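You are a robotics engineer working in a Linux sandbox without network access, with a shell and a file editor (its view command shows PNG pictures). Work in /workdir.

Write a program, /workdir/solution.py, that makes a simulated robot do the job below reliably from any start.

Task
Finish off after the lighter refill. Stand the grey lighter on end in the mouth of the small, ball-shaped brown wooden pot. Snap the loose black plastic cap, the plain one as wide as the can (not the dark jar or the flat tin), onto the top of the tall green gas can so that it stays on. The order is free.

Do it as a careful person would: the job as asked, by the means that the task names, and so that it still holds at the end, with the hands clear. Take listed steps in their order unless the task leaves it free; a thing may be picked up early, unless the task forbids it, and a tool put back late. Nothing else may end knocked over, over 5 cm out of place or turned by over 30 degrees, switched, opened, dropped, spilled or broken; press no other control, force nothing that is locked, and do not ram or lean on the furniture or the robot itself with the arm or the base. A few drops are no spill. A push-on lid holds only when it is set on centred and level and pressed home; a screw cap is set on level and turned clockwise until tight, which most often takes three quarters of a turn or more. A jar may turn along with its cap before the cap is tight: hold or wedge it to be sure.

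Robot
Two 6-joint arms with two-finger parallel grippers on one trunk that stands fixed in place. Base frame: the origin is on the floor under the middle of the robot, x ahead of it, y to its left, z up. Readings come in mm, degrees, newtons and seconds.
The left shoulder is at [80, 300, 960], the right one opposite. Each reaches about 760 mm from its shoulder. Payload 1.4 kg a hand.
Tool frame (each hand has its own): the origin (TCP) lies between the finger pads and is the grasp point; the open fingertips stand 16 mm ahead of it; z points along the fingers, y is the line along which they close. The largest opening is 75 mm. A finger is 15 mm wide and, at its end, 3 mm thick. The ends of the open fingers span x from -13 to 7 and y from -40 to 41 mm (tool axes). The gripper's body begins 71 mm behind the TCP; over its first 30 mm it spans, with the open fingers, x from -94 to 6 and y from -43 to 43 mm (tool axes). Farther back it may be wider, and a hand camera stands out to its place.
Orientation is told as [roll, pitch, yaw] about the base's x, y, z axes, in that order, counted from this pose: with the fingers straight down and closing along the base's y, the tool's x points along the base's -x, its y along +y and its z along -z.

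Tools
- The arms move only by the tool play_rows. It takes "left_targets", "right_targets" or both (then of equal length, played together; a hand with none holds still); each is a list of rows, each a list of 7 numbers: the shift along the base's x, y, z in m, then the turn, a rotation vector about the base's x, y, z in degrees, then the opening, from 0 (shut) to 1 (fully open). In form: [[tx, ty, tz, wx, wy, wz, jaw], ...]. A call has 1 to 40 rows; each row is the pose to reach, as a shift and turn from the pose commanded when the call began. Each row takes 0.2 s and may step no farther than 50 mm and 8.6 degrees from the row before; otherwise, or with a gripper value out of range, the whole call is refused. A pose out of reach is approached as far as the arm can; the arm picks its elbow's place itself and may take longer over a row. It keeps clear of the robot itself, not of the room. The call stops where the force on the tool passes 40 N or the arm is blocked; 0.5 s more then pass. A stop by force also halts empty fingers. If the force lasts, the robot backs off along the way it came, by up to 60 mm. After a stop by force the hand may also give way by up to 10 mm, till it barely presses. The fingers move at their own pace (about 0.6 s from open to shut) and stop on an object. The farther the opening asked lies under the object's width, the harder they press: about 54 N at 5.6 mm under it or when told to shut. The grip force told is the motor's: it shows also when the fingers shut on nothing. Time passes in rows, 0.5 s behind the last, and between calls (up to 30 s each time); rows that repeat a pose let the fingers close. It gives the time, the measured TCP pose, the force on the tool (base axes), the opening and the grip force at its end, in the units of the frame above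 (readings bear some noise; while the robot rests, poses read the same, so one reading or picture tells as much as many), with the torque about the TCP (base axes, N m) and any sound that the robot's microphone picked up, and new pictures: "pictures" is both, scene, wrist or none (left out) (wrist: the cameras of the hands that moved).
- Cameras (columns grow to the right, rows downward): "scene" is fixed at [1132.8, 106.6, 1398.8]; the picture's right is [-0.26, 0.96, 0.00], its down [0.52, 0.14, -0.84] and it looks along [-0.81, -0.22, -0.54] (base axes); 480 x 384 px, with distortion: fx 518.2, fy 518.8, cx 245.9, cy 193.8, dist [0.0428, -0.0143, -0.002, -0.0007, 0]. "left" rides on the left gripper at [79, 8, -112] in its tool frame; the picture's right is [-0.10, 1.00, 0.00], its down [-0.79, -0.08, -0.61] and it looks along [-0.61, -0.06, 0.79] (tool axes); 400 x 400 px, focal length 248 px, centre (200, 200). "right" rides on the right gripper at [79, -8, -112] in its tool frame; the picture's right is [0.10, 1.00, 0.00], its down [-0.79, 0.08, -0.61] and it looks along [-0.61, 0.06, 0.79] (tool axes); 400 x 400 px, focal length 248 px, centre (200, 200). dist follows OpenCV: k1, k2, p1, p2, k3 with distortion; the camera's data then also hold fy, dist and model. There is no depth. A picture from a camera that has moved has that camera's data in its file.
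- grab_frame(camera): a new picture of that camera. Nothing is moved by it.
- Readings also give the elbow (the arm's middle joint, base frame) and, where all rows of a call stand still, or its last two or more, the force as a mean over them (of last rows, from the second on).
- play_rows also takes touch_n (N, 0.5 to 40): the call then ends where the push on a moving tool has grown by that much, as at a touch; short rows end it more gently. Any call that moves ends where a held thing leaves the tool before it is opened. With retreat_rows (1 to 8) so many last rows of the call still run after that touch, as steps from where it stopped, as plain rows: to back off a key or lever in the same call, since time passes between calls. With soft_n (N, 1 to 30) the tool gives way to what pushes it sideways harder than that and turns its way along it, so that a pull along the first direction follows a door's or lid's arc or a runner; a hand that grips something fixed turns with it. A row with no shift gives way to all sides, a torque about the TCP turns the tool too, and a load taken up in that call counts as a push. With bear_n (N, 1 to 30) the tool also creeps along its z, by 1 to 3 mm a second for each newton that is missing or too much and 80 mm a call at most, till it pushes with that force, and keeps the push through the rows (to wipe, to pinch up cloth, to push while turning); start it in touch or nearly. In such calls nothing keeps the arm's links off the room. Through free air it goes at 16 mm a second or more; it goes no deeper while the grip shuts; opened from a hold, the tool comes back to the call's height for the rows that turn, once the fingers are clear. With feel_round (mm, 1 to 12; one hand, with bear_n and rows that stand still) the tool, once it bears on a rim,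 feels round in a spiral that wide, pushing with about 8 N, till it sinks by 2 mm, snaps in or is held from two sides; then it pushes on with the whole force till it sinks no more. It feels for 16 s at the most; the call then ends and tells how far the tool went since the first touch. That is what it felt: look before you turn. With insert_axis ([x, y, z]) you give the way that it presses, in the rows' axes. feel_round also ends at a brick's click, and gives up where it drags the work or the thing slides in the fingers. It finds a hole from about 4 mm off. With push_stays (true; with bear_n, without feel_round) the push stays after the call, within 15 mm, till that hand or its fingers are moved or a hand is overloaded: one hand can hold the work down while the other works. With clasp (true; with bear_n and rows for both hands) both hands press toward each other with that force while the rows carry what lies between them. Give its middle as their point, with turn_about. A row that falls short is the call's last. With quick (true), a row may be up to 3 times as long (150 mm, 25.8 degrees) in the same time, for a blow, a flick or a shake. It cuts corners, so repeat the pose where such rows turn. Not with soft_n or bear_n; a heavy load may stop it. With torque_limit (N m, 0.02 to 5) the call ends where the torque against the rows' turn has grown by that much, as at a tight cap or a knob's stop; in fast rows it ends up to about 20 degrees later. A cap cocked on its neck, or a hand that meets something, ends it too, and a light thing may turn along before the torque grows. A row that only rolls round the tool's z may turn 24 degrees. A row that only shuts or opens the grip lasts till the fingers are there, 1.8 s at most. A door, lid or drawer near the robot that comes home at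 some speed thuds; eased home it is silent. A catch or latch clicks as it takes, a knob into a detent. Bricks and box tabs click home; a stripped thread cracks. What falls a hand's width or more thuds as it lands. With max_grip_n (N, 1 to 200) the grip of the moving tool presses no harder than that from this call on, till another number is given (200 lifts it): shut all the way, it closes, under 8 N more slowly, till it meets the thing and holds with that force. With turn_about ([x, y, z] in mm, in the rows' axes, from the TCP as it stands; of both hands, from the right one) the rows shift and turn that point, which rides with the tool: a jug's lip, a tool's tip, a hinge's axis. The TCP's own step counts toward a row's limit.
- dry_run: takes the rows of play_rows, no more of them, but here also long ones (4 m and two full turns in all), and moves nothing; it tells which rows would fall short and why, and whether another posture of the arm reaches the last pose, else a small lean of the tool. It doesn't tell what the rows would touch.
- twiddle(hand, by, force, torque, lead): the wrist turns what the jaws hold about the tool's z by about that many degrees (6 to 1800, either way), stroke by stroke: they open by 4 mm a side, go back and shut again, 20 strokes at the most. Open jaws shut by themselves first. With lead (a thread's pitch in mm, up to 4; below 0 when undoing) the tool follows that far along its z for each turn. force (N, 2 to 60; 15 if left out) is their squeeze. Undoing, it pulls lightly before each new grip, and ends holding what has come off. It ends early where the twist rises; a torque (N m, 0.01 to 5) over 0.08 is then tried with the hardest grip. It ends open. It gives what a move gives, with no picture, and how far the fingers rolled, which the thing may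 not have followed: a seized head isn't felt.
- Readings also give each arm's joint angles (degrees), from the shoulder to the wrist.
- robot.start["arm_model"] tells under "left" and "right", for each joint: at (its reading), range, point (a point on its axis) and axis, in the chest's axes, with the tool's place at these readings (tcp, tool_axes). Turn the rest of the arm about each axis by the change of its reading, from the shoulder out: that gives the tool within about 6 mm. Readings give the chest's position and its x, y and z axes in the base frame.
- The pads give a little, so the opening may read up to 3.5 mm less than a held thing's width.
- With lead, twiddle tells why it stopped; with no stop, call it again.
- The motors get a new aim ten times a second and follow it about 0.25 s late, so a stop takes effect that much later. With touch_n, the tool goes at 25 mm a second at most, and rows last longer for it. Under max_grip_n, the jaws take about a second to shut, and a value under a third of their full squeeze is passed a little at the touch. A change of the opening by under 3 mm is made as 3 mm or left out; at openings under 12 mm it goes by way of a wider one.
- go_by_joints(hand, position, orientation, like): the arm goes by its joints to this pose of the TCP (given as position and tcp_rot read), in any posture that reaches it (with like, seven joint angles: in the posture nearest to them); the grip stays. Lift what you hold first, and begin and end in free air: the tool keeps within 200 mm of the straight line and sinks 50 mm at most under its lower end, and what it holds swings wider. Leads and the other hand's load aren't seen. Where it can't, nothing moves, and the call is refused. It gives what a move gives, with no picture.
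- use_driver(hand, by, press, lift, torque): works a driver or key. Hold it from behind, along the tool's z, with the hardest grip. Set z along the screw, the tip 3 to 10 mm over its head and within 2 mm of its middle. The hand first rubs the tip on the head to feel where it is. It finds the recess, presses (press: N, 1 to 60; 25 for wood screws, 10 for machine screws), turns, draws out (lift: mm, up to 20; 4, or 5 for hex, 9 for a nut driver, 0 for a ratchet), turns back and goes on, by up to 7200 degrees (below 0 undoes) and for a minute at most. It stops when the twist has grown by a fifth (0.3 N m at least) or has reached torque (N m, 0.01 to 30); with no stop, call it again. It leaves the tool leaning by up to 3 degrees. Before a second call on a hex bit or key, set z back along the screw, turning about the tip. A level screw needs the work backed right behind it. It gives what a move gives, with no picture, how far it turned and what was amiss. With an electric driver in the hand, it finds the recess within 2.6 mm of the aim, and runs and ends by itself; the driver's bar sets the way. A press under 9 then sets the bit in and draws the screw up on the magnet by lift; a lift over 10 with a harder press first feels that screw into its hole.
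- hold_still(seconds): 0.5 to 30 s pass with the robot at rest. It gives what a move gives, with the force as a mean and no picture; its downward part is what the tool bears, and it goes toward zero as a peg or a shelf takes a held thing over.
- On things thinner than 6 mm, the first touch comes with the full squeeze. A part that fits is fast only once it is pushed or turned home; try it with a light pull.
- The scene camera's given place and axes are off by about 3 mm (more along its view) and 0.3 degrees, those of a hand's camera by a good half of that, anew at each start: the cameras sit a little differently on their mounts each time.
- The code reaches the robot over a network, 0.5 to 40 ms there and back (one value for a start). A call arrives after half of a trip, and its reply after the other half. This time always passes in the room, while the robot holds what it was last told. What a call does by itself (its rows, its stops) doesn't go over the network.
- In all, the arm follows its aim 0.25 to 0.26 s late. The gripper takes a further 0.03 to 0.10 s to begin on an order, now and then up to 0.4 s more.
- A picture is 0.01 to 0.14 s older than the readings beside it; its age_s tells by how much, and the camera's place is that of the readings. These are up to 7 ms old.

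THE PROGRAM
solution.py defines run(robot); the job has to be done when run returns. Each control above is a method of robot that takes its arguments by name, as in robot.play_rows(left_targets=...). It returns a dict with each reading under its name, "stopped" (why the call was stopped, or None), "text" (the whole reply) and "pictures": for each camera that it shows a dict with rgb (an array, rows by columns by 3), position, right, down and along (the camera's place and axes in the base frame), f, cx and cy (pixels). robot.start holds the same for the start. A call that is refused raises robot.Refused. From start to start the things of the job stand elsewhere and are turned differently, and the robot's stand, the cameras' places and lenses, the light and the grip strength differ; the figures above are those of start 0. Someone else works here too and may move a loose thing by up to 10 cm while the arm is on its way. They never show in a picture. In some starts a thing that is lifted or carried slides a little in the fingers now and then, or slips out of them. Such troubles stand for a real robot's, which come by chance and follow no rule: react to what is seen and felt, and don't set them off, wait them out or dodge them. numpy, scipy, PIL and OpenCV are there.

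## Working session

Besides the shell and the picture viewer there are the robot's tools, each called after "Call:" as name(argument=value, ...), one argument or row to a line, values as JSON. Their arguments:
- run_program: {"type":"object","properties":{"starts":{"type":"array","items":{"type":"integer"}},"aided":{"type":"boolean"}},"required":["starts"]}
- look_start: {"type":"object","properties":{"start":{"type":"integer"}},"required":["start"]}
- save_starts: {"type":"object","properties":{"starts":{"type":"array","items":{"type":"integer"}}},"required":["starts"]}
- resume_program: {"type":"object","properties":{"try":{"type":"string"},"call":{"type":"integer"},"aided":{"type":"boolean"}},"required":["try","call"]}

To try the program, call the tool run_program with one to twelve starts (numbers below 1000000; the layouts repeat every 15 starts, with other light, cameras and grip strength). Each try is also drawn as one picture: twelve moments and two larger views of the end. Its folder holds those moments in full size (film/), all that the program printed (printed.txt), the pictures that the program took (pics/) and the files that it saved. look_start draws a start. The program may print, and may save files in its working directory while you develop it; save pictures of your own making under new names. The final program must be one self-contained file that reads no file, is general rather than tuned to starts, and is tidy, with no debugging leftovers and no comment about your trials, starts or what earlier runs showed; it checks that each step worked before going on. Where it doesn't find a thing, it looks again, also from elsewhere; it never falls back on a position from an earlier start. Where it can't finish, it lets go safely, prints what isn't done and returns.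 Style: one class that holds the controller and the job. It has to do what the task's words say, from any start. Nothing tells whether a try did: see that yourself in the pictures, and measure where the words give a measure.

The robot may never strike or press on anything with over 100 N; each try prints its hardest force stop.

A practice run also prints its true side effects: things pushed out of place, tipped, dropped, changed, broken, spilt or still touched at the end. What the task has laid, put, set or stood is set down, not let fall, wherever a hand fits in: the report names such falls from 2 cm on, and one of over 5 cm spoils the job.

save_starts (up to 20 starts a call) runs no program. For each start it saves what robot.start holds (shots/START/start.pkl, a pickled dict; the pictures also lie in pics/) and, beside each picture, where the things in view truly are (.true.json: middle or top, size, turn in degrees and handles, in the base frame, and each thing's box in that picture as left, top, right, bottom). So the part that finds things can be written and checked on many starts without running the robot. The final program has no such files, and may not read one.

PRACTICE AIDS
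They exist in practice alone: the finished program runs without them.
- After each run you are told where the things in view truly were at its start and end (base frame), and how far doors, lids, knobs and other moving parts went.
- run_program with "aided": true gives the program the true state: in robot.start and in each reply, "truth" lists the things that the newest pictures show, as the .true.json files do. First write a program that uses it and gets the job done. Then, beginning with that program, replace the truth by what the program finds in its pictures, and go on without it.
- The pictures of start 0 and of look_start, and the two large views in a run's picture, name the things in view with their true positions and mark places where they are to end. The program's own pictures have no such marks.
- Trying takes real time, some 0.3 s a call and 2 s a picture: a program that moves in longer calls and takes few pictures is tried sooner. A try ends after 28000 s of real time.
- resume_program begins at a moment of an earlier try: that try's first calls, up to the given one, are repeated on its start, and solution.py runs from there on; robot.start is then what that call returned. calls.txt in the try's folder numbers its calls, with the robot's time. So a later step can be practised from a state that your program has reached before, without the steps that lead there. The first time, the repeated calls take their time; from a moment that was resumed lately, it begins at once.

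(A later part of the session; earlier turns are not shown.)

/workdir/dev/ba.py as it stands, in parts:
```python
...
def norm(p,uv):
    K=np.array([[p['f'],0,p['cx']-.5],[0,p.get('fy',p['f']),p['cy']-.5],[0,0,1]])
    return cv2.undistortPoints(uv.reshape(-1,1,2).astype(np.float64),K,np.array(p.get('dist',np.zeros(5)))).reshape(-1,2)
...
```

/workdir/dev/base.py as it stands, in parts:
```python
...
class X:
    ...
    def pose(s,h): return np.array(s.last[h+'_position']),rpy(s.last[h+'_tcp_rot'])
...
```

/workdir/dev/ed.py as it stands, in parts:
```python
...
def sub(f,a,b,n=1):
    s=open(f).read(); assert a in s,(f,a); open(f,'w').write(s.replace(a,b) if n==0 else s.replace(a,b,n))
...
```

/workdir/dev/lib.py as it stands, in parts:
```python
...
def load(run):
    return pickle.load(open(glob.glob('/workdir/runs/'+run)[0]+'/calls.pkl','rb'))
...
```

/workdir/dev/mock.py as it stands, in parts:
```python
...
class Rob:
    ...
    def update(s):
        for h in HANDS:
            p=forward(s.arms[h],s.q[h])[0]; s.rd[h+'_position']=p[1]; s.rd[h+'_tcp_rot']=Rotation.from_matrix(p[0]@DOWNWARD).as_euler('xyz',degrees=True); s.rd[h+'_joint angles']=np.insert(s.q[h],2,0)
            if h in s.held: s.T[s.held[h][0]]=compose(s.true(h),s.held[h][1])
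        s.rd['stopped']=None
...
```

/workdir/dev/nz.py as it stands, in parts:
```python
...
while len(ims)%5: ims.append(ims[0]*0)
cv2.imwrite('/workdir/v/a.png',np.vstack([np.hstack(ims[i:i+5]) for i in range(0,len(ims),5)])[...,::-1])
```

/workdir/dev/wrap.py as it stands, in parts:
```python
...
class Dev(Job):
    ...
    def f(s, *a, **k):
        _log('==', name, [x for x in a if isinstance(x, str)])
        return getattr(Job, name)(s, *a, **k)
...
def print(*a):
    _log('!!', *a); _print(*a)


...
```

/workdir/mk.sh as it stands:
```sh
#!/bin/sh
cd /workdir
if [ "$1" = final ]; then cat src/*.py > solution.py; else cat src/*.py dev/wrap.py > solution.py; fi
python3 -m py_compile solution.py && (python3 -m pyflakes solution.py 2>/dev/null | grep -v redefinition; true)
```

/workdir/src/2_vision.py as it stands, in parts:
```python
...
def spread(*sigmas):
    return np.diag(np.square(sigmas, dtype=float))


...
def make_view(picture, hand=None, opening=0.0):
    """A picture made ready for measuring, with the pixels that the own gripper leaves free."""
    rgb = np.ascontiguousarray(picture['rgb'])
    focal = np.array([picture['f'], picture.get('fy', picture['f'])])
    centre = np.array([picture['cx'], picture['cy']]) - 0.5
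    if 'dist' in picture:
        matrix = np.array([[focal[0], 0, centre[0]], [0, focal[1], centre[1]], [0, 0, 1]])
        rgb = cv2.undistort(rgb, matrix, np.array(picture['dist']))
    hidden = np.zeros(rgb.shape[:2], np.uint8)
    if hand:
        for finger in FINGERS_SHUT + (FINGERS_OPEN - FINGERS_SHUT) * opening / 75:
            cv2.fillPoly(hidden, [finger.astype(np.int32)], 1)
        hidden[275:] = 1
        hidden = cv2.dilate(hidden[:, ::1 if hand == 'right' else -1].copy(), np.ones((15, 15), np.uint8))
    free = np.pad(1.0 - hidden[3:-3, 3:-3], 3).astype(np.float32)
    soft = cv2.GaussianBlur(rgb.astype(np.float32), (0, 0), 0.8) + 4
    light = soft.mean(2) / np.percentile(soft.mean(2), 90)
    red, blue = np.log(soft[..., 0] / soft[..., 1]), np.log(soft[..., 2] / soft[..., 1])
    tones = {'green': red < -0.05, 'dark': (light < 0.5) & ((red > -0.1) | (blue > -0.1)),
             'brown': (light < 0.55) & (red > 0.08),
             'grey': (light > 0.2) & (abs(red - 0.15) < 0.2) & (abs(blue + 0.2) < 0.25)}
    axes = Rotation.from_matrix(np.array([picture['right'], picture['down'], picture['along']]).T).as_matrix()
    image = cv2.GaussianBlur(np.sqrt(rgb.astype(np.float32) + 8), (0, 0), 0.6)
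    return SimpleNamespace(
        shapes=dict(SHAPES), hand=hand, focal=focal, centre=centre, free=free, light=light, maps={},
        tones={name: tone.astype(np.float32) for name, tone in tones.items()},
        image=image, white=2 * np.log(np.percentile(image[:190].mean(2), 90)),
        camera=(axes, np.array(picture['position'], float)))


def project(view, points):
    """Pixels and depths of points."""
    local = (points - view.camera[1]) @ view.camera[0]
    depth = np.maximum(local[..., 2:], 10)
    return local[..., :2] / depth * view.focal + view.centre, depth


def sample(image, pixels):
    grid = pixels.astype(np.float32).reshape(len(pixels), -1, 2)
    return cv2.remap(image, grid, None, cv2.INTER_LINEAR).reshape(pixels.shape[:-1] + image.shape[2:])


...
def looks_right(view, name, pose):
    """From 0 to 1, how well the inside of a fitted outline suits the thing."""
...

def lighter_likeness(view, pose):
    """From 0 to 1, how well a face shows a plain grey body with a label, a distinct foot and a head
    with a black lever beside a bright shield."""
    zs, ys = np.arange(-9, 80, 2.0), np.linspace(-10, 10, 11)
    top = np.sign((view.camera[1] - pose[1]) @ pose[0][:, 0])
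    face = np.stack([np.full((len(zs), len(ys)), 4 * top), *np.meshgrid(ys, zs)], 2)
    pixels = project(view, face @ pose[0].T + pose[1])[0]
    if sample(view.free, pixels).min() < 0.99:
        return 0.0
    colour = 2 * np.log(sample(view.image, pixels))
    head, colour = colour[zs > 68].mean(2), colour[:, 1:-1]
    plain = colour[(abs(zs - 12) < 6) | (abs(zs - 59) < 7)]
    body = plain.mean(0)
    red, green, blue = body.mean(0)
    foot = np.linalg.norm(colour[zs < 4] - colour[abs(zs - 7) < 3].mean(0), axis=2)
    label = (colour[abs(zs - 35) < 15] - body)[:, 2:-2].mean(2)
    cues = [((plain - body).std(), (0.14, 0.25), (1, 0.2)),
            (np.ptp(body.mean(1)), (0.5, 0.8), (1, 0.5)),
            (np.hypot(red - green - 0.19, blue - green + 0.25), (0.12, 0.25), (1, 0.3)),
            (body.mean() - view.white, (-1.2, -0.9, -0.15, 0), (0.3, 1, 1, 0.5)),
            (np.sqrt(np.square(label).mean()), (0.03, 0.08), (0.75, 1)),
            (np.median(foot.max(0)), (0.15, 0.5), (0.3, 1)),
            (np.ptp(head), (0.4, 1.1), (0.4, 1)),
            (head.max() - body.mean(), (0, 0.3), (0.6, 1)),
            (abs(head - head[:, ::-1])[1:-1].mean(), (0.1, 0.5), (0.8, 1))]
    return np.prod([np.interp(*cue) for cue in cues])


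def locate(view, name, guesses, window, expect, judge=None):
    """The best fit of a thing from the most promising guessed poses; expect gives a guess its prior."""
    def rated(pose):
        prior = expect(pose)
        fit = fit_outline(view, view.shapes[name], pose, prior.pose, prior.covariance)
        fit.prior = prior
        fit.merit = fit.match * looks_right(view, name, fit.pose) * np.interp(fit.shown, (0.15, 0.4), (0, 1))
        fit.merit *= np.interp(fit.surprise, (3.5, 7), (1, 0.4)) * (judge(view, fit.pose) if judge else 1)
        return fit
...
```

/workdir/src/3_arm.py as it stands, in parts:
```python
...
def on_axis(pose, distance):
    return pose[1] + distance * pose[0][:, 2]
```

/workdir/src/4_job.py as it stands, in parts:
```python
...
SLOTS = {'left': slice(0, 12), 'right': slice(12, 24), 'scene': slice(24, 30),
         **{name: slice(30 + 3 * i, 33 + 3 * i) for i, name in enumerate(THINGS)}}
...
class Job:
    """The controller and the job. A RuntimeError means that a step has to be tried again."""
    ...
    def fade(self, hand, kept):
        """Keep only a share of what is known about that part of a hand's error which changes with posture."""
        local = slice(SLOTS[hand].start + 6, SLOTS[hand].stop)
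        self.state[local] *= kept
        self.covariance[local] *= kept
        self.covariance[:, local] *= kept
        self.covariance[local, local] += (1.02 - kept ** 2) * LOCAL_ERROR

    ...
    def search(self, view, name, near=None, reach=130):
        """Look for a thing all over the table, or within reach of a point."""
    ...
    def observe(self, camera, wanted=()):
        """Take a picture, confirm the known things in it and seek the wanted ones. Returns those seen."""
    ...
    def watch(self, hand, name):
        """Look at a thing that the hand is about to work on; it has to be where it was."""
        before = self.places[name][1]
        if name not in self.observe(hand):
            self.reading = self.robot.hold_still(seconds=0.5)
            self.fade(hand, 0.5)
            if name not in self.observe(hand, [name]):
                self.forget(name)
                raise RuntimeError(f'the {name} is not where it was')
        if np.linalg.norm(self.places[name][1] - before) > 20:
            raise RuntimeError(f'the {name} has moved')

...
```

```bash
cd /workdir; sed -n 400,780p src/4_job.py
```

```text
                return self.observe(hand, wanted)
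        return []

    def find(self, name):
        """Make sure that a thing's place is known, looking from one place after another."""
        if name in self.places or name != 'lighter' and name in self.observe('scene', [name]):
            return
        hint = self.hints.get(name, self.places['can'][1] - [0, 50, 0] if 'can' in self.places else SURVEY[1])
        hand = 'left' if self.arms['right'].load else 'right'
        for point in [hint] + sorted(SURVEY, key=lambda point: np.linalg.norm((point - hint)[:2])):
            if name in self.overlook(hand, point, {name, 'can', 'torch'} - set(self.places)):
                return
        raise RuntimeError(f'the {name} is not to be seen')

    def park(self, hand):
        point, side = self.tool(hand)[1], 1 if hand == 'left' else -1
        if point[0] > 420 or point[1] * side < 230 or point[2] < TABLE + 100:
            self.travel(hand, (attitude(0, 8), np.array([340.0, 260 * side, TABLE + 200])), TABLE + 170)

    # Grasping

    def take(self, hand, name, grasp, standoffs, tolerances):
        """Come at a thing by steps, correcting by sight, then grip it and lift it a little."""
        arm = self.arms[hand]
        self.set_jaw(hand, OPENING[name])
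        self.travel(hand, shifted(grasp(), *standoffs[0]))
        self.watch(hand, name)
        for standoff in standoffs[1:]:
            if self.feasible(hand, [grasp()], OPENING[name], (name,), 1.5) < 0:
                raise RuntimeError(f'the way to the {name} is blocked')
            self.move(hand, shifted(grasp(), *standoff), mm=15)
            if any(standoff):
                self.watch(hand, name)
        self.settle(hand, grasp, lambda: self.watch(hand, name), PAD, tolerances)
        axes, foot = self.places[name]
        axes = turn([0, 0, heading(grasp()[0][:, 1]) - 90]) if name == 'cap' else axes
        self.set_jaw(hand, 0, GRIP_FORCE[name])
        grip = compose(invert(self.tool(hand)), (axes, foot))
        if not GRIP_WIDTH[name][0] < self.opening(hand) < GRIP_WIDTH[name][1]:
            self.forget(name)
            self.set_jaw(hand, OPENING[name])
            self.withdraw(hand, 0, 50)
            raise RuntimeError(f'the fingers missed the {name}')
        arm.load, arm.origin = name, (axes, foot)
        arm.grip = arm.seat = grip[0], grip[1] - [0, on_axis(grip, BULK[name][1] / 2)[1], 0]
        self.forget(name)
        self.withdraw(hand, 0, 30)
        self.look(hand)

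    def unload(self, hand):
        name, self.arms[hand].load = self.arms[hand].load, None
        self.hints[name] = self.tool(hand)[1]
        return name

    def release(self, hand, width, back=0.0, up=50.0):
        """Open the fingers and take them away. What they held is taken to stay where it is."""
        self.unload(hand)
        self.set_jaw(hand, width)
        self.withdraw(hand, back, up)

    def set_down(self, hand, spot):
        arm, name = self.arms[hand], self.arms[hand].load

        def over(height):
            return shifted(compose(spot, invert(arm.grip)), up=height)

        self.travel(hand, over(35), TABLE + 70)
        self.observe(hand)
        self.move(hand, over(-2.5), mm=6)
        self.release(hand, min(OPENING[name] + 6, 75), 15, 55)

    def assume(self, name, pose, doubt):
        self.places[name] = pose
        self.covariance[SLOTS[name]] = self.covariance[:, SLOTS[name]] = 0
        self.covariance[SLOTS[name], SLOTS[name]] = spread(doubt, doubt, doubt)

    def holder(self, name):
        return next((hand for hand in HANDS if self.arms[hand].load == name), None)

    def holding_at(self, hand, point, yaw):
        """The tool pose at the given heading that has its load upright with its foot at the point."""
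        axes, foot = self.arms[hand].grip
        axis = axes[:, 2]
        pitch = np.degrees(np.arctan2(-axis[0], -axis[2]))
        lean = np.degrees(np.arcsin(axis[1]))
        tool = attitude(yaw, pitch, lean)
        return tool, point - tool @ foot

    # The cap

    def cap_grasp(self, yaw, pitch):
        return pinch(self.places['cap'][1] + 12 * UP, yaw, pitch)

    def pitches_over_can(self, hand, pitches, heights, opening):
        """Those pitches at which the fingertips reach all these heights on the can's axis."""
        can = self.places['can'][1]
        return [pitch for pitch in pitches if self.feasible(
            hand, [pinch(can + z * UP, self.bearing(hand, can), pitch) for z in heights], opening, ('can',), 3) > 0]

    def fetch_cap(self):
        self.find('can')
        self.find('cap')
        can, cap, plans = self.places['can'][1], self.places['cap'][1], []
        for hand in HANDS:
            reaches = self.pitches_over_can(hand, range(32, 56, 4), (CAP_SEAT + 12, CAP_SEAT + 45), 75)
            for pitch in (40, 44, 48, 52):
                if pitch in reaches:
                    for swing in (0, -15, 15, -30, 30):
                        yaw = self.bearing(hand, cap) + swing
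                        grasp = self.cap_grasp(yaw, pitch)
                        room = self.feasible(hand, [grasp, shifted(grasp, 25, 60)], 75, ('cap',), 3)
                        spare = min(pitch - reaches[0], 8) + 3 * (hand == 'left')
                        plans.append((min(room, 15) + spare - 0.05 * (abs(swing) + pitch), hand, yaw, pitch))
        merit, hand, yaw, pitch = max(plans, default=(-np.inf,) * 4)
        if merit < 0:
            raise RuntimeError('the cap is out of reach')
        self.prepare(hand, (can + cap) / 2)
        self.take(hand, 'cap', lambda: self.cap_grasp(yaw, pitch), [(35, 75), (10, 40), (0, 0)], (3, 3, 3))

    def prepare(self, hand, point):
        """Get the other arm out of the way, and have this one's error measured before it comes near a point."""
        self.park(other(hand))
        if not self.arms[hand].sighted:
            self.overlook(hand, point)

    def seat_cap(self, hand):
        self.find('can')

        def over(height):
            can = self.places['can'][1]
            return self.holding_at(hand, can + height * UP, self.bearing(hand, can))

        def check():
            self.watch(hand, 'can')

        goal, self.capped = over(CAN_TOP + 22), True
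        self.travel(hand, goal, goal[1][2])
        check()
        self.move(hand, over(CAN_TOP + 6), mm=10)
        check()
        for height, tolerances in ((CAP_SEAT + 16, (2.5, 2, 4)), (CAP_SEAT + 7, (1.5, 1.2, 3))):
            self.move(hand, over(height), mm=6)
            self.settle(hand, lambda: over(height), check, self.arms[hand].grip[1], tolerances)
        self.move(hand, over(CAP_SEAT - 1), mm=4)
        self.look(hand)
        self.release(hand, 75, 55, 25)
        self.check_cap(hand)

    def check_cap(self, hand):
        """See that the cap sits on the can, level and centred."""
        self.watch(hand, 'can')
        self.assume('cap', standing(self.places['can'][1], CAP_SEAT), 1.0)
        self.capped = shoulder_hidden(self.view, self.places['can']) and self.match(self.view, 'cap').merit > 0.3
        del self.places['cap']
        if not self.capped:
            self.snapped = False
            raise RuntimeError('the cap is not on the can')

    def press_cap(self):
        """One short push with the shut fingertips; the joints are bent for it just as the force will bend them back."""
        self.find('can')
        can, top = self.places['can'][1], CAP_SEAT + CAP_HEIGHT
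        plans = [(pitch, hand) for hand in HANDS
                 for pitch in self.pitches_over_can(hand, range(16, 62, 3), (top + 1, top + 26), 0)]
        if not plans:
            raise RuntimeError('the can is out of reach')
        pitch, hand = min(plans)
        axes, tip = attitude(self.bearing(hand, can), pitch), np.array([5.0, 0.0, 16.0])

        def over(height):
            return axes, self.places['can'][1] + (top + height) * UP - axes @ tip

        def check():
            self.watch(hand, 'can')

        self.prepare(hand, can)
        self.travel(hand, shifted(over(25), 30), TABLE + 240)
        self.set_jaw(hand, 75)
        self.check_cap(hand)
        self.set_jaw(hand, 0)
        self.move(hand, over(18), mm=12)
        while not self.snapped and self.presses < len(PRESSES):
            check()
            self.move(hand, over(5), mm=6)
            self.settle(hand, lambda: over(5), check, tip, (2.5, 2, 2.5))
            joints, here = self.joints(hand), self.tool(hand)
            jacobian = forward(self.arms[hand], joints)[1]
            sink = np.degrees(jacobian[5] + np.radians(np.cross(jacobian[:3].T, here[0] @ tip))[:, 2]) / 1000
            force, rows = PRESSES[self.presses]
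            self.presses += 1
            bent = joints - np.degrees(sink * force / STIFFNESS)
            touch = joints + 0.4 * (bent - joints)
            self.drive(hand, [touch] + [bent] * rows + [joints, self.aside(hand, joints, 12 * UP)], quick=True)
        self.move(hand, shifted(over(25), 30))
        self.set_jaw(hand, 75)
        self.check_cap(hand)
        self.park(hand)
        if not self.snapped:
            raise RuntimeError('the cap does not snap')

    def advance_cap(self):
        if self.holder('cap'):
            self.seat_cap(self.holder('cap'))
        elif self.capped:
            self.press_cap()
        else:
            self.fetch_cap()
        return self.snapped

    # The lighter

    def lighter_grasp(self, pose, distance, flip, pitch, lean):
        point = on_axis(pose, distance) - (4.3 - 0.27 * abs(lean)) * UP
        return pinch(point, heading(pose[0][:, 2]) + flip, pitch, lean)

    def lighter_ways(self, hand, place, ways, margin=2.5):
        """Those ways to take the lighter that are free and in reach, the best first."""
        rated = []
        for way in ways:
            grasp = self.lighter_grasp(place, *way)
            room = self.feasible(hand, [grasp, shifted(grasp, up=50)], OPENING['lighter'], ('lighter',), margin)
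            if room > 3:
                rated.append((min(room, 11) - 0.7 * abs(way[3]) + 0.02 * abs(way[2]), way))
        return [way for _, way in sorted(rated, reverse=True)]

    def plan_lighter(self):
        """A hand and a way to take the lighter for standing it up, or else for laying it down better."""
        for way in self.lighter_ways('right', self.places['lighter'], STANDING_WAYS):
            return 'right', way
        self.seek_spots()
        place = self.places['lighter']
        for hand in HANDS[::-1]:
            for way in self.lighter_ways(hand, place, CARRYING_WAYS):
                if self.choose_spot(hand, compose(invert(self.lighter_grasp(place, *way)), place), 4):
                    return hand, way
        raise RuntimeError('the lighter is out of reach')

    def fetch_lighter(self):
        self.find('lighter')
        hand, way = self.plan_lighter()
        self.prepare(hand, self.places['lighter'][1])
        self.take(hand, 'lighter', lambda: self.lighter_grasp(self.places['lighter'], *way),
                  [(25 * (way[2] > 20), 65), (0, 25), (0, 4)], (4, 2, 1))

    def seek_spots(self):
        """Find bare places where the lighter can lie across the right arm's reach and be taken for standing it up."""
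        self.overlook('right', np.array([520.0, -270.0, TABLE]), ['pot'])
        self.aim_camera(self.view)
        xs, ys = np.arange(400.0, 620, 2), np.arange(-480.0, -40, 2)
        bare, options = bare_table(self.view, xs, ys), []
        for i, j, swing in itertools.product(range(10, 80, 5), range(20, len(ys) - 20, 10), (86, 93, 79, -86, -93)):
            middle = np.array([xs[i], ys[j], TABLE])
            yaw = self.bearing('right', middle) + swing
            ends = np.round([i, j] + np.outer([-17, 0, 17], along(yaw)[:2])).astype(int)
            border = bare[tuple(ends.T)].min()
            if border > 20:
                cost = 0.4 * xs[i] + 0.03 * abs(ys[j] + 260) - min(border, 42)
                cost += 0.5 * abs(abs(swing) - 86) + 5 * (swing < 0)
                options.append((cost, lying(middle - 40 * along(yaw), yaw, LIGHTER_HALF)))
        options.sort(key=lambda option: option[0])
        good = (spot for _, spot in options if self.feasible('right', [
            shifted(self.lighter_grasp(spot, *STANDING_WAYS[0]), up=up) for up in (0, 50)], 45, ('lighter',), 3) > 15)
        self.spots = list(itertools.islice(good, 40))

    def choose_spot(self, hand, grip, margin, tilt=0):
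        """The best bare place at which this grip can lay the lighter down, one end first by tilt, or None."""
        for axes, foot in self.spots:
            spot = axes @ turn([0, tilt, 0]), foot + max(LIGHTER_BODY * np.sin(np.radians(tilt)), 0) * UP
            poses = [shifted(compose(spot, invert(grip)), up=up) for up in (0, 35)]
            if self.feasible(hand, poses, 45, ('lighter',), margin) > 8:
                return spot
        return None

    def lay_lighter(self, hand):
        for margin, tilt in ((4, 0), (2, 0), (2, 4), (2, -4), (2, 8), (2, -8), (2, 13), (2, -13)):
            spot = self.choose_spot(hand, self.arms[hand].grip, margin, tilt)
            if spot:
                self.set_down(hand, spot)
                self.assume('lighter', lying(spot[1], heading(spot[0][:, 2]), LIGHTER_HALF), 5)
                return self.watch(hand, 'lighter')
        raise RuntimeError('there is no room to turn the lighter')

    def stand_lighter(self, hand):
        self.find('pot')
        arm, pot = self.arms[hand], self.places['pot'][1]
        plans = []
        for swing in (0, 15, -15, 30, -30, 45, -45):
            yaw = self.bearing(hand, pot) + swing
            poses = [shifted(self.holding_at(hand, pot + z * UP, yaw), back)
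                     for z, back in ((POT_FLOOR + 2, 0), (65, 0), (65, 50))]
            plans.append((min(self.feasible(hand, poses, 40, ('pot',), 3), 18) - 0.05 * abs(swing), yaw))
        room, yaw = max(plans)
        if room < 0:
            raise RuntimeError('the pot is out of reach')

        def over(height, back=0.0):
            return shifted(self.holding_at(hand, self.places['pot'][1] + height * UP, yaw), back)

        goal, self.potted = over(POT_HEIGHT + 12, 55), True
        self.travel(hand, goal, goal[1][2] - 40)
        self.watch(hand, 'pot')
        for height in (POT_HEIGHT + 9, POT_FLOOR + 17):
            self.move(hand, over(height), mm=10)
            self.settle(hand, lambda: over(height), lambda: self.watch(hand, 'pot'), arm.grip[1], (2, 1.5, 5))
        self.move(hand, over(POT_FLOOR + 1), mm=5)
        self.release(hand, 55, 65, 20)

    def check_lighter(self):
        """See from above that the lighter fills the pot's dark mouth."""
        self.find('pot')
        self.overlook('right', self.places['pot'][1])
        self.potted = mouth_light(self.view, self.places['pot']) > 0.65
        if not self.potted:
            raise RuntimeError('the lighter is not in the pot')

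    def advance_lighter(self):
        hand = self.holder('lighter')
        if hand and self.arms[hand].grip[0][2, 2] < -0.2:
            self.stand_lighter(hand)
        elif hand:
            self.lay_lighter(hand)
        elif self.potted:
            self.check_lighter()
            return True
        else:
            self.fetch_lighter()
        return False

    # The whole job

    def let_go(self, hand):
        """Put the load back where it was taken from, or else straight down."""
        arm = self.arms[hand]
        with contextlib.suppress(RuntimeError, self.robot.Refused):
            if arm.load:
                self.set_down(hand, arm.origin)
        with contextlib.suppress(RuntimeError, self.robot.Refused):
            if arm.load:
                axes, foot = compose(self.tool(hand), arm.grip)
                self.withdraw(hand, 0, TABLE - (SHAPES[arm.load][0].points @ axes.T + foot)[:, 2].min())
        with contextlib.suppress(RuntimeError, self.robot.Refused):
            if arm.load:
                self.release(hand, 75)

    def persist(self, advance):
        """Advance a part of the job step by step until it is done or has met too many setbacks."""
        setbacks = 0
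        for _ in range(30):
            try:
                if advance():
                    return True
            except (RuntimeError, self.robot.Refused) as trouble:
                print(f'Setback: {trouble}.')
                setbacks += 1
                if setbacks > 6:
                    break
        for hand in HANDS:
            self.let_go(hand)
        return False

    def run(self):
        self.observe('scene', ['can', 'pot', 'cap', 'torch'])
        if not self.persist(self.advance_lighter):
            print('Not done: the lighter does not stand in the pot.')
        if not self.persist(self.advance_cap):
            print('Not done: the cap is not snapped onto the can.')
        for hand in HANDS:
            with contextlib.suppress(RuntimeError, self.robot.Refused):
                self.park(hand)


def run(robot):
    Job(robot).run()
```

```bash
cd /workdir; cat dev/ed.py; cat dev/ls2.py; cat dev/ls1.py; ls dev
```

```text
V='/workdir/src/2_vision.py'; J='/workdir/src/4_job.py'; A='/workdir/src/3_arm.py'; W='/workdir/dev/wrap.py'; H='/workdir/src/1_head.py'
def sub(f,a,b,n=1):
    s=open(f).read(); assert a in s,(f,a); open(f,'w').write(s.replace(a,b) if n==0 else s.replace(a,b,n))
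def method(name,new,f=J,indent='    '):
    """replace a def by new text"""
    import re
    s=open(f).read(); m=re.search(r'^%sdef %s\(.*?(?=^\n(%s(def |#|@)|\n|\S)|\Z)'%(indent,name,indent),s,re.S|re.M); assert m,name
    open(f,'w').write(s[:m.start()]+new.lstrip('\n')+s[m.end()+(0 if new.strip() else 1):])
"""ls2.py tag : lighter search on the collected frames"""
from lib import *
import lib
A=sum((pickle.load(open(f,'rb')) for f in sorted(glob.glob('ls_*.pkl'))),[]); _l=lib.locate; M=[None]
def loc(*a,**k):
    M[0]=_l(*a,**k); return M[0]
lib.locate=loc
def one(i):
    a,n,cam,pic,it,st,at=A[i]; j=Job.__new__(Job); vars(j).update(st); v=make_view(pic,cam,75); v.in_tool=it; j.learn=lambda *a:None
    j.search(v,'lighter'); f=M[0]
    if not hasattr(f,'pose'): return a,n,False,0,0
    c=on_axis(f.pose,40); true=min([np.hypot(*(c-p)[:2]) for p in at],default=99)<24
    return a,n,bool(true),round(float(f.merit),2),round(float(heading(f.pose[0][:,2])))
if __name__=='__main__':
    from multiprocessing import Pool
    B=Pool(2).map(one,range(len(A)),4); pickle.dump(B,open(f'lsr_{sys.argv[1]}.pkl','wb'))
    T=sorted((b[3],b[0],b[1],b[4]) for b in B if b[2]); F=sorted((b[3],b[0],b[1]) for b in B if not b[2])
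    print(len(T),np.percentile([t[0] for t in T],[10,25,50]),T[:22]); print(len(F),F[-8:]); print('first frames missed',[b for b in B if b[1]==3 and not b[2]])
"""ls1.py : collect overlook frames with the job's state -> ls.pkl"""
from lib import *
import os,re,copy
class R:
    def __init__(s,st): s.start=st; s.pic=st
    def grab_frame(s,camera): return s.pic
def one(a):
    L=load(a); r=R(L['start']); j=Job(r); j.observe('scene',['can','pot','cap','torch']); out=[]
    log=open(f'/workdir/runs/{a}/log.txt').read()
    at=[(int(m.group(1)),np.array(eval(m.group(2)))) for m in re.finditer(r'\[(\d+) \w+\] \w+ lighter ok .* at (\[.*?\])',log)]
    for i,(n,k,o) in enumerate(L['calls']):
        if n!='grab_frame':
            q={h:j.joints(h) for h in HANDS}; j.reading=o
            for h in HANDS:
                d=np.linalg.norm(j.joints(h)-q[h])
                if d>.3: j.fade(h,np.exp(-d/60))
        elif k['camera']!='scene' and j.opening(k['camera'])>73 and 960<j.read_pose(k['camera'])[1][2]<1012 and abs(j.reading[k['camera']+'_tcp_rot'][1])<36:
            r.pic=o; j.observe(k['camera']); v=j.view; j.robot=j.view=None
            j.reading={k:v for k,v in j.reading.items() if k!='pictures'}
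            out.append((a,i+1,k['camera'],o['pictures'][k['camera']],v.in_tool,copy.deepcopy(j),[p for _,p in at])); j.robot=r
    return [(*a[:5],vars(a[5]),a[6]) for a in out]
if __name__=='__main__':
    from multiprocessing import Pool
    A=sum(Pool(2).map(one,sorted(d for d in os.listdir('/workdir/runs') if d[:3] in sys.argv[2:])),[])
    print(len(A)); pickle.dump(A,open(sys.argv[1],'wb'))
a1.py
ba.py
base.py
cal1.pkl
cal1.py
cal2.py
cal2_0.5.pkl
cal2_1.pkl
cal3.py
col.py
crop.py
e1.py
e2.py
e3.py
e4.py
e5.py
e6.py
e7.py
e8.py
e9.py
ed.py
fault.py
fr.py
fv.py
jl.py
kin.py
lc.py
lg.pkl
lg.py
lg2.pkl
lg2.py
lg3.pkl
lg3.py
lg3b.py
lg4.py
lg5.pkl
lg5.py
lg6.py
lg7.py
lib.py
ls1.py
ls2.py
ls_a.pkl
lsr_old.pkl
m1.py
mk1.py
mk2.py
mkf.py
mkt.py
mock.py
mont.py
nz.py
oc.py
oc2.pkl
oc2.py
oc3.py
ov.py
pnp.py
px.py
q1.py
q2.py
q3.py
q4.py
q5.py
q6.py
r1.py
r2.py
rp.py
sc.py
scc.py
scv.py
se.py
sh.py
sheet.py
sm.py
sq.py
st.py
sw.py
t1.py
t2.py
t3.py
t4.py
tt.py
vis0.py
vis1.py
wrap.py
```

```bash
cd /workdir; cat > /tmp/e.py <<'E'
import sys; sys.path.insert(0,'/workdir/dev')
from ed import *
sub(V,"""'grey': (light > 0.2) & (abs(red - 0.15) < 0.2) & (abs(blue + 0.2) < 0.25)}""","""'grey': (light > 0.2) & (abs(red - 0.17) < 0.25) & (abs(blue + 0.27) < 0.35)}""")
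sub(V,"""    red, green, blue = body.mean(0)
""","""    red, green, blue = body.mean(0)
    warmth = np.clip(green - blue, 0.1, 0.42)
""")
sub(V,"""(np.hypot(red - green - 0.19, blue - green + 0.25), (0.12, 0.25), (1, 0.3)),""","""(np.hypot(red - green - 0.72 * warmth, green - blue - warmth), (0.08, 0.2), (1, 0.3)),""")
sub(J,"""            self.fade(hand, 0.5)
            if name not in self.observe(hand, [name]):""","""            self.fade(hand, 0.5)
            self.covariance[SLOTS[name], SLOTS[name]] += spread(8, 8, 8)
            if name not in self.observe(hand, [name]):""")
E
python3 /tmp/e.py; ./mk.sh; cat dev/lib.py; cd dev; time OMP_NUM_THREADS=1 python3 ls2.py new1
```

```text
import pickle,glob,sys,numpy as np
for f in sorted(glob.glob('/workdir/src/*.py')): exec(compile(open(f).read(),f,'exec'))
np.set_printoptions(precision=2,suppress=True,linewidth=200)
def load(run):
    return pickle.load(open(glob.glob('/workdir/runs/'+run)[0]+'/calls.pkl','rb'))
def rpose(o,hand):
    return Rotation.from_euler('xyz',o[hand+'_tcp_rot'],degrees=True).as_matrix()@DOWNWARD,np.array(o[hand+'_position'],float)
def frames(L):
    """(n, camera, picture, reading, truth)"""
    rd=L['start']; out=[]
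    for i,(n,k,o) in enumerate(L['calls']):
        if n=='grab_frame': out.append((i+1,k['camera'],o['pictures'][k['camera']],rd,{t['name']:t for t in o.get('truth') or []}))
        else: rd=o
    return out
def toolviews(L):
    """views with camera in the tool frame"""
    mount={h:((np.eye(3),np.zeros(3)),.5) for h in HANDS}; V={}
    for n,cam,p,rd,tr in frames(L):
        if cam=='scene': continue
        w=rd[cam+'_grip_width']; v=make_view(p,cam,w); told=compose(invert(rpose(rd,cam)),v.camera)
        if w>73 and mount[cam][1]<.9:
            f=measure_mount(p,told,w)
            if f.match>mount[cam][1]: mount[cam]=(invert(f.pose),f.match)
        v.camera=compose(mount[cam][0],told); v.w=w; v.rd=rd; v.tr=tr; V[n]=v
    return V
94 [0.49 0.72 0.81] [(0.13, '033_start7', 57, 77), (0.34, '027_start404', 5, -170), (0.37, '033_start9', 46, 83), (0.41, '033_start9', 48, 83), (0.42, '033_start7', 55, 64), (0.42, '034_start778817', 3, -171), (0.43, '034_start268846', 37, 91), (0.46, '033_start7', 61, 63), (0.46, '034_start268846', 81, 93), (0.48, '033_start7', 53, 63), (0.51, '034_start268846', 51, 91), (0.53, '034_start268846', 65, 90), (0.53, '034_start268846', 79, 90), (0.54, '034_start268846', 39, 90), (0.55, '034_start268846', 93, 93), (0.56, '033_start7', 51, 64), (0.56, '033_start7', 59, 64), (0.61, '033_start9', 50, 84), (0.64, '034_start268846', 53, 91), (0.64, '034_start268846', 67, 91), (0.64, '034_start268846', 95, 91), (0.65, '033_start9', 44, 83)]
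282 [(0.48, '028_start6', 61), (0.48, '034_start556796', 57), (0.49, '029_start47109', 63), (0.5, '026_start1001', 60), (0.5, '028_start6', 136), (0.51, '028_start4', 63), (0.53, '033_start9', 136), (0.56, '026_start8008', 57)]
first frames missed [('025_start14', 3, False, 0.26, -89)]
real	6m7.207s
user	11m50.541s
sys	0m6.562s
```

```bash
cd /workdir/dev; cat > ls3.py <<'E'
"""ls3.py tag : cue values of the lighter fits (weak true ones, strong false ones)"""
from lib import *
import lib,inspect
A=sum((pickle.load(open(f,'rb')) for f in sorted(glob.glob('ls_*.pkl'))),[]); _l=lib.locate; M=[None]
B=pickle.load(open(f'lsr_{sys.argv[1]}.pkl','rb'))
def loc(*a,**k):
    M[0]=_l(*a,**k); return M[0]
lib.locate=loc
src=open('/workdir/src/2_vision.py').read(); s=src[src.index('def lighter_likeness'):src.index('def locate')].replace('def lighter_likeness','def cues_of').replace('return np.prod([np.interp(*cue) for cue in cues])','return [(float(c[0]),float(np.interp(*c))) for c in cues]')
exec(s,vars(lib))
def one(i):
    a,n,cam,pic,it,st,at=A[i]; j=Job.__new__(Job); vars(j).update(st); v=make_view(pic,cam,75); v.in_tool=it; j.learn=lambda *a:None
    j.search(v,'lighter'); f=M[0]; c=lib.cues_of(v,f.pose)
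    return B[i],dict(match=f.match,lr=looks_right(v,'lighter',f.pose),sur=f.surprise,cues=c,pose=f.pose,cam=v.camera,d=np.linalg.norm(f.pose[1]-v.camera[1]))
if __name__=='__main__':
    from multiprocessing import Pool
    I=[i for i,b in enumerate(B) if (b[2] and b[3]<.72) or (not b[2] and b[3]>.42)]
    R=Pool(2).map(one,I); pickle.dump((I,R),open('ls3.out','wb'))
    print('match lr sur dist| std ptp col lum label foot hptp hmax asym')
    for b,r in sorted(R,key=lambda x:(x[0][2],x[0][3])):
        print(f"{b[0][4:]:>12} {b[1]:3} {int(b[2])} {b[3]:.2f} | {r['match']:.2f} {r['lr']:.2f} {r['sur']:.1f} {r['d']:.0f} |",' '.join(f'{x:.2f}'+(f'[{y:.2f}]' if y<.97 else '') for x,y in r['cues']))
E
time OMP_NUM_THREADS=1 python3 ls3.py new1
```

```text
match lr sur dist| std ptp col lum label foot hptp hmax asym
    start202  56 0 0.43 | 0.62 1.00 0.3 425 | 0.10 0.20 0.07 -0.19 0.18 1.04 1.02[0.93] 0.19[0.86] 0.25[0.88]
 start268846 127 0 0.43 | 0.61 1.00 0.3 424 | 0.09 0.22 0.06 -0.19 0.15 1.02 1.04[0.95] 0.18[0.84] 0.26[0.88]
      start6  61 0 0.48 | 0.64 1.00 0.5 440 | 0.09 0.17 0.05 -0.30 0.11 0.68 0.99[0.90] 0.38 0.14[0.82]
 start556796  57 0 0.48 | 0.71 1.00 0.3 431 | 0.11 0.27 0.01 -0.19 0.32 1.16 0.92[0.85] 0.28[0.97] 0.16[0.83]
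  start47109  63 0 0.49 | 0.58 1.00 0.3 454 | 0.11 0.22 0.07 -0.28 0.15 1.06 1.20 0.42 0.19[0.85]
   start1001  60 0 0.50 | 0.69 1.00 0.2 447 | 0.15[0.90] 0.47 0.00 -0.65 0.20 0.84 0.95[0.87] 0.43 0.33[0.91]
      start6 136 0 0.50 | 0.75 1.00 0.9 513 | 0.16[0.83] 0.20 0.00 -0.73 0.26 1.26 1.01[0.92] 0.78 0.25[0.88]
      start4  63 0 0.51 | 0.56 1.00 0.2 424 | 0.14 0.48 0.06 -0.61 0.25 1.02 1.01[0.92] 0.46 0.64
      start9 136 0 0.53 | 0.61 1.00 0.4 463 | 0.16[0.86] 0.08 0.05 -0.54 0.15 0.74 1.77 0.66 0.64
   start8008  57 0 0.56 | 0.62 1.00 0.8 527 | 0.14 0.11 0.02 -0.71 0.09 0.46[0.91] 1.99 0.67 0.92
      start7  57 1 0.13 | 0.36 1.00 0.2 328 | 0.11 0.21 0.01 -0.13[0.92] 0.08 0.29[0.58] 0.87[0.80] 0.52 0.21[0.85]
    start404   5 1 0.34 | 0.50 1.00 0.1 364 | 0.08 0.25 0.01 -0.34 0.11 0.55 1.37 0.13[0.77] 0.27[0.88]
      start9  46 1 0.37 | 0.66 1.00 0.2 367 | 0.05 0.10 0.02 -0.18 0.07[0.94] 0.51 0.77[0.72] 0.34 0.16[0.83]
      start9  48 1 0.41 | 0.74 1.00 0.3 358 | 0.04 0.06 0.02 -0.07[0.75] 0.10 0.68 0.96[0.88] 0.33 0.18[0.84]
      start7  55 1 0.42 | 0.83 1.00 0.2 373 | 0.04 0.11 0.01 -0.06[0.69] 0.11 1.15 0.87[0.81] 0.42 0.29[0.90]
 start778817   3 1 0.42 | 0.53 1.00 0.1 378 | 0.08 0.27 0.01 -0.42 0.10 0.58 1.26 0.29 0.10[0.80]
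 start268846  37 1 0.43 | 0.66 1.00 0.2 367 | 0.05 0.10 0.04 -0.08[0.78] 0.11 0.53 1.24 0.27[0.96] 0.24[0.87]
      start7  61 1 0.46 | 0.78 1.00 1.0 370 | 0.05 0.07 0.01 -0.15 0.09 0.94 0.74[0.70] 0.40 0.19[0.84]
 start268846  81 1 0.46 | 0.70 1.00 0.3 349 | 0.04 0.11 0.05 -0.10[0.84] 0.14 0.65 1.23 0.24[0.92] 0.18[0.84]
      start7  53 1 0.48 | 0.85 1.00 0.4 365 | 0.04 0.09 0.01 -0.21 0.09 0.84 0.71[0.67] 0.35 0.18[0.84]
 start268846  51 1 0.51 | 0.77 1.00 0.1 369 | 0.05 0.09 0.04 -0.08[0.78] 0.12 0.57 1.38 0.28 0.23[0.87]
 start268846  65 1 0.53 | 0.81 1.00 0.0 368 | 0.05 0.12 0.05 -0.09[0.79] 0.12 0.47[0.94] 1.40 0.34 0.24[0.87]
 start268846  79 1 0.53 | 0.81 1.00 0.0 367 | 0.04 0.09 0.04 -0.08[0.75] 0.13 0.58 1.30 0.28 0.27[0.89]
 start268846  39 1 0.54 | 0.74 1.00 0.1 347 | 0.05 0.13 0.05 -0.11[0.85] 0.14 0.61 1.56 0.38 0.23[0.86]
 start268846  93 1 0.55 | 0.80 1.00 0.2 372 | 0.04 0.10 0.04 -0.09[0.79] 0.12 0.51 1.19 0.41 0.23[0.86]
      start7  51 1 0.56 | 0.81 1.00 0.6 327 | 0.06 0.10 0.01 -0.09[0.80] 0.08 0.90 1.11 0.44 0.23[0.86]
      start7  59 1 0.56 | 0.84 1.00 0.3 377 | 0.06 0.13 0.01 -0.22 0.13 0.50 0.86[0.79] 0.53 0.18[0.84]
      start9  50 1 0.61 | 0.88 1.00 0.1 363 | 0.05 0.13 0.02 -0.23 0.13 0.43[0.86] 1.10 0.60 0.10[0.80]
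 start268846  53 1 0.64 | 0.87 1.00 0.1 348 | 0.05 0.12 0.04 -0.11[0.86] 0.13 0.60 1.50 0.38 0.21[0.86]
 start268846  67 1 0.64 | 0.87 1.00 0.1 347 | 0.05 0.11 0.04 -0.11[0.86] 0.12 0.67 1.43 0.33 0.20[0.85]
 start268846  95 1 0.64 | 0.86 1.00 0.1 347 | 0.05 0.12 0.04 -0.11[0.86] 0.14 0.63 1.53 0.43 0.23[0.86]
      start9  44 1 0.65 | 0.85 1.00 0.5 346 | 0.08 0.15 0.02 -0.24 0.09 0.53 1.05[0.96] 0.44 0.10[0.80]
   start7027   3 1 0.71 | 0.71 1.00 0.4 361 | 0.03 0.21 0.03 -0.33 0.13 1.20 1.49 0.68 0.55
real	0m35.472s
user	1m6.690s
sys	0m1.030s
```

```bash
cd /workdir/dev; OMP_NUM_THREADS=1 python3 ls1.py /tmp/ls_chk.pkl 999 2>&1 | tail -1; python3 - <<'E'
import pickle,collections
A=pickle.load(open('ls_a.pkl','rb')); print(len(A), collections.Counter(a[0][:3] for a in A))
E
cat > ls4.py <<'E'
"""ls4.py : cache all candidate lighter fits with their face patches -> ls4.out"""
from lib import *
import lib
A=sum((pickle.load(open(f,'rb')) for f in sorted(glob.glob('ls_*.pkl'))),[]); C=[]; _f=lib.fit_outline
def fo(*a,**k):
    f=_f(*a,**k); C.append(f); return f
lib.fit_outline=fo
def one(i):
    a,n,cam,pic,it,st,at=A[i]; j=Job.__new__(Job); vars(j).update(st); v=make_view(pic,cam,75); v.in_tool=it; j.learn=lambda *a:None
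    C.clear(); j.search(v,'lighter'); out=[]
    for f in C:
        if f.match<.3: continue
        pose=f.pose
        zs, ys = np.arange(-9, 90, 2.0), np.linspace(-18, 18, 19)
        top = np.sign((v.camera[1] - pose[1]) @ pose[0][:, 0])
        face = np.stack([np.full((len(zs), len(ys)), 4 * top), *np.meshgrid(ys, zs)], 2)
        px = project(v, face @ pose[0].T + pose[1])[0]
        if sample(v.free, px)[:45,4:15].min() < 0.99: continue
        base=f.match*looks_right(v,'lighter',pose)*np.interp(f.shown,(.15,.4),(0,1))*np.interp(f.surprise,(3.5,7),(1,.4))
        if base<.25: continue
        c=on_axis(pose,40)
        out.append(dict(base=base,match=f.match,pose=pose,patch=(2*np.log(sample(v.image,px))).astype(np.float32),white=v.white,d=min([np.hypot(*(c-p)[:2]) for p in at],default=99),dist=np.linalg.norm(c-v.camera[1]),top=top,merit=f.merit))
    return a,n,out
if __name__=='__main__':
    from multiprocessing import Pool
    pickle.dump(Pool(2).map(one,range(len(A)),4),open('ls4.out','wb'))
E
time OMP_NUM_THREADS=1 python3 ls4.py; ls -la ls4.out
```

```text
0
376 Counter({'028': 87, '034': 74, '033': 56, '029': 51, '025': 44, '026': 37, '027': 27})
-rw-r--r-- 1 agent agent 250045309 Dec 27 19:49 ls4.out/workdir/dev/ls4.py:22: RuntimeWarning: divide by zero encountered in log
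  out.append(dict(base=base,match=f.match,pose=pose,patch=(2*np.log(sample(v.image,px))).astype(np.float32),white=v.white,d=min([np.hypot(*(c-p)[:2]) for p in at],default=99),dist=np.linalg.norm(c-v.camera[1]),top=top,merit=f.merit))
/workdir/dev/ls4.py:22: RuntimeWarning: divide by zero encountered in log
  out.append(dict(base=base,match=f.match,pose=pose,patch=(2*np.log(sample(v.image,px))).astype(np.float32),white=v.white,d=min([np.hypot(*(c-p)[:2]) for p in at],default=99),dist=np.linalg.norm(c-v.camera[1]),top=top,merit=f.merit))

real	5m58.911s
user	11m35.440s
sys	0m7.098s
```

```bash
cd /workdir/dev; cat > ls5.py <<'E'
from lib import *
D=pickle.load(open('ls4.out','rb'))
def img(p):
    x=np.clip(np.exp(np.nan_to_num(p,neginf=0))-8,0,255).astype(np.uint8); return cv2.resize(x[::-1],None,fx=3,fy=3,interpolation=cv2.INTER_NEAREST)
T=[];F=[]
for a,n,o in D:
    t=[c for c in o if c['d']<24]; f=[c for c in o if c['d']>=24]
    if t: T.append((a,n,max(t,key=lambda c:c['merit'])))
    if f: F.append((a,n,max(f,key=lambda c:c['merit'])))
T.sort(key=lambda x:x[2]['merit']); F.sort(key=lambda x:-x[2]['merit'])
def row(L):
    out=[]
    for a,n,c in L:
        i=np.pad(img(c['patch']),((0,26),(1,1),(0,0))); cv2.putText(i,f"{c['merit']:.2f} {n}",(0,160),0,.36,(255,255,0)); cv2.putText(i,a[9:],(0,172),0,.36,(255,255,0)); out.append(i)
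    return np.hstack(out)
print(len(T),len(F))
cv2.imwrite('/workdir/v/a.png',np.vstack([row(T[:24]),row(T[24:48]),row(T[48::2][:24]),row(F[:24]),row(F[24:48])])[...,::-1])
E
python3 ls5.py
```

```text
98 376
```

View /workdir/v/a.png

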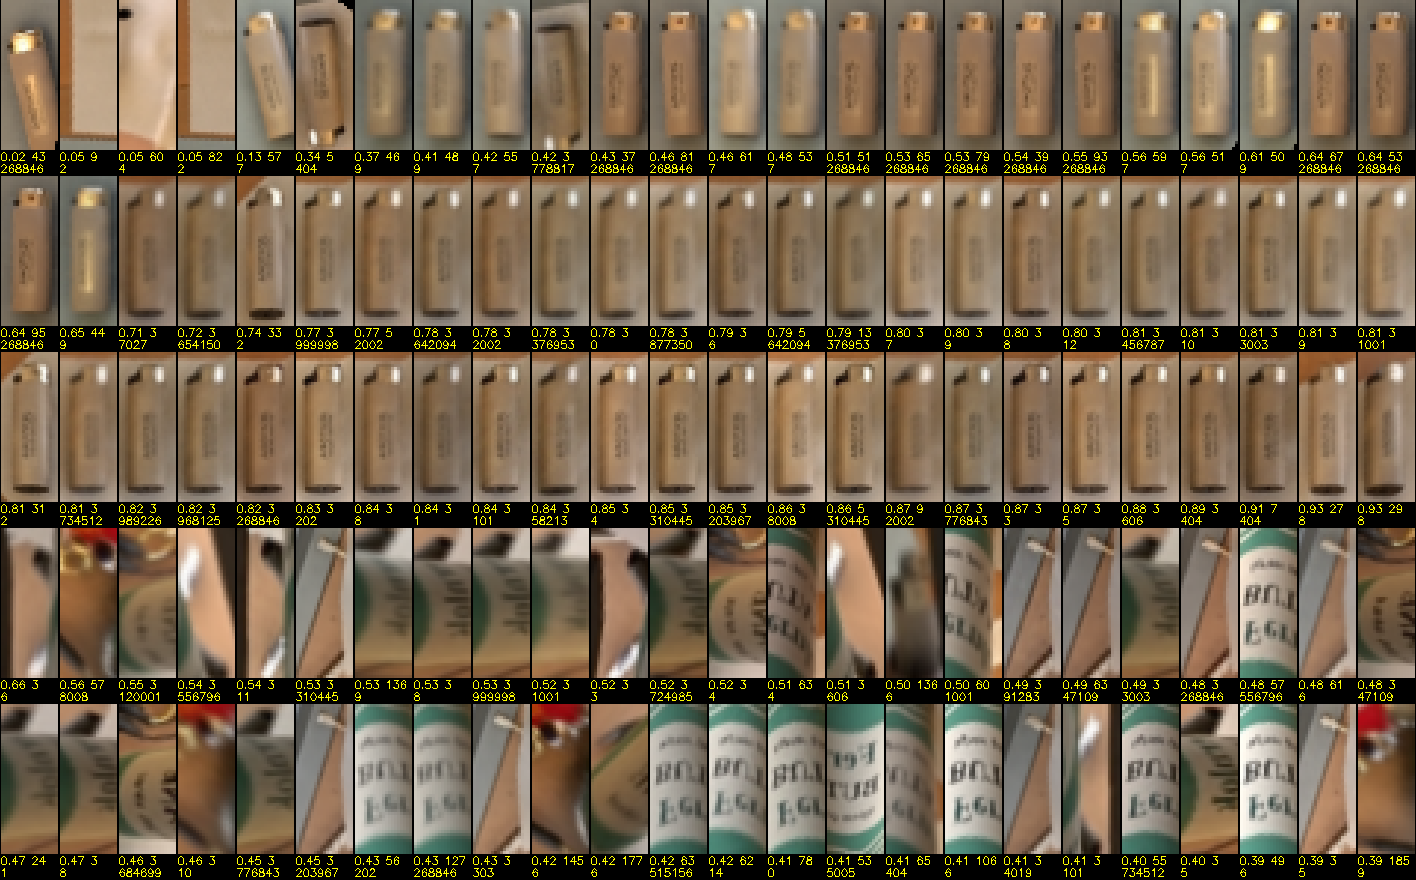

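```bash
cd /workdir/dev; cat > ls6.py <<'E'
from lib import *
D=pickle.load(open('ls4.out','rb'))
zs=np.arange(-9,80,2.0)
def feats(c):
    colour=c['patch'][:45,4:15].astype(float)
    head, colour = colour[zs > 68].mean(2), colour[:, 1:-1]
    plain = colour[(abs(zs - 12) < 6) | (abs(zs - 59) < 7)]
    body = plain.mean(0); red,green,blue=body.mean(0); w=np.clip(green-blue,.1,.42)
    foot = np.linalg.norm(colour[zs < 4] - colour[abs(zs - 7) < 3].mean(0), axis=2)
    label = (colour[abs(zs - 35) < 15] - body)[:, 2:-2].mean(2)
    whole=colour[abs(zs-35)<30]; ch=whole-whole.mean(2,keepdims=True)
    rim=colour[abs(zs-35)<30][:,[0,1,-2,-1]]
    return dict(std=(plain-body).std(),ptp=np.ptp(body.mean(1)),col=np.hypot(red-green-.72*w,green-blue-w),lum=body.mean()-c['white'],label=np.sqrt(np.square(label).mean()),
      foot=np.median(foot.max(0)),hptp=np.ptp(head),hmax=head.max()-body.mean(),asym=abs(head-head[:,::-1])[1:-1].mean(),
      chroma=np.sqrt(np.square(ch-ch.mean((0,1))).mean()),wstd=(whole-whole.mean(0)).std(),rim=(rim-rim.mean(0)).std(),base=c['base'])
for a,n,o in D:
    for c in o: c['f']=feats(c); del c['patch']
pickle.dump(D,open('ls6.out','wb'))
T=[];F=[]
for a,n,o in D:
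    t=[c for c in o if c['d']<24]
    if t and max(c['merit'] for c in t)>.36: T.append(max(t,key=lambda c:c['merit']))
    F+=[c for c in o if c['d']>=24 and c['merit']>.3]
print(len(T),len(F))
for k in T[0]['f']:
    print(f'{k:7}',np.percentile([c['f'][k] for c in T],[0,3,10,50,90,97,100]).round(3).tolist(),' | ',np.percentile([c['f'][k] for c in F],[0,3,10,50,90,97,100]).round(3).tolist())
E
python3 ls6.py
```

```text
92 256
std     [0.028, 0.03, 0.032, 0.039, 0.053, 0.064, 0.084]  |  [0.061, 0.079, 0.091, 0.13, 0.189, 0.204, 0.212]
ptp     [0.06, 0.088, 0.105, 0.194, 0.244, 0.304, 0.384]  |  [0.033, 0.057, 0.087, 0.186, 0.297, 0.429, 0.636]
col     [0.0, 0.001, 0.003, 0.014, 0.043, 0.045, 0.05]  |  [0.001, 0.004, 0.011, 0.049, 0.076, 0.109, 0.129]
lum     [-0.418, -0.365, -0.348, -0.324, -0.106, -0.082, -0.058]  |  [-0.804, -0.769, -0.741, -0.546, -0.17, -0.156, -0.1]
label   [0.068, 0.09, 0.102, 0.124, 0.164, 0.173, 0.187]  |  [0.017, 0.046, 0.065, 0.14, 0.251, 0.292, 0.531]
foot    [0.429, 0.504, 0.583, 1.187, 1.623, 1.935, 2.101]  |  [0.37, 0.466, 0.529, 0.937, 1.282, 1.921, 2.226]
hptp    [0.714, 0.835, 1.184, 1.778, 2.428, 2.621, 2.702]  |  [0.614, 0.645, 0.684, 0.972, 2.0, 2.32, 2.778]
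hmax    [0.244, 0.281, 0.354, 0.661, 0.734, 0.76, 0.78]  |  [-0.02, 0.183, 0.215, 0.403, 0.717, 0.784, 0.884]
asym    [0.103, 0.143, 0.202, 0.627, 0.785, 0.856, 0.952]  |  [0.072, 0.117, 0.151, 0.248, 0.88, 1.073, 1.37]
chroma  [0.021, 0.021, 0.023, 0.036, 0.041, 0.043, 0.057]  |  [0.008, 0.01, 0.014, 0.041, 0.078, 0.083, 0.096]
wstd    [0.048, 0.048, 0.051, 0.062, 0.074, 0.078, 0.082]  |  [0.061, 0.073, 0.084, 0.139, 0.195, 0.211, 0.352]
rim     [0.024, 0.027, 0.035, 0.041, 0.059, 0.064, 0.082]  |  [0.061, 0.079, 0.083, 0.141, 0.197, 0.227, 0.422]
base    [0.529, 0.688, 0.773, 0.832, 0.89, 0.936, 0.942]  |  [0.401, 0.493, 0.53, 0.606, 0.718, 0.746, 0.879]
```

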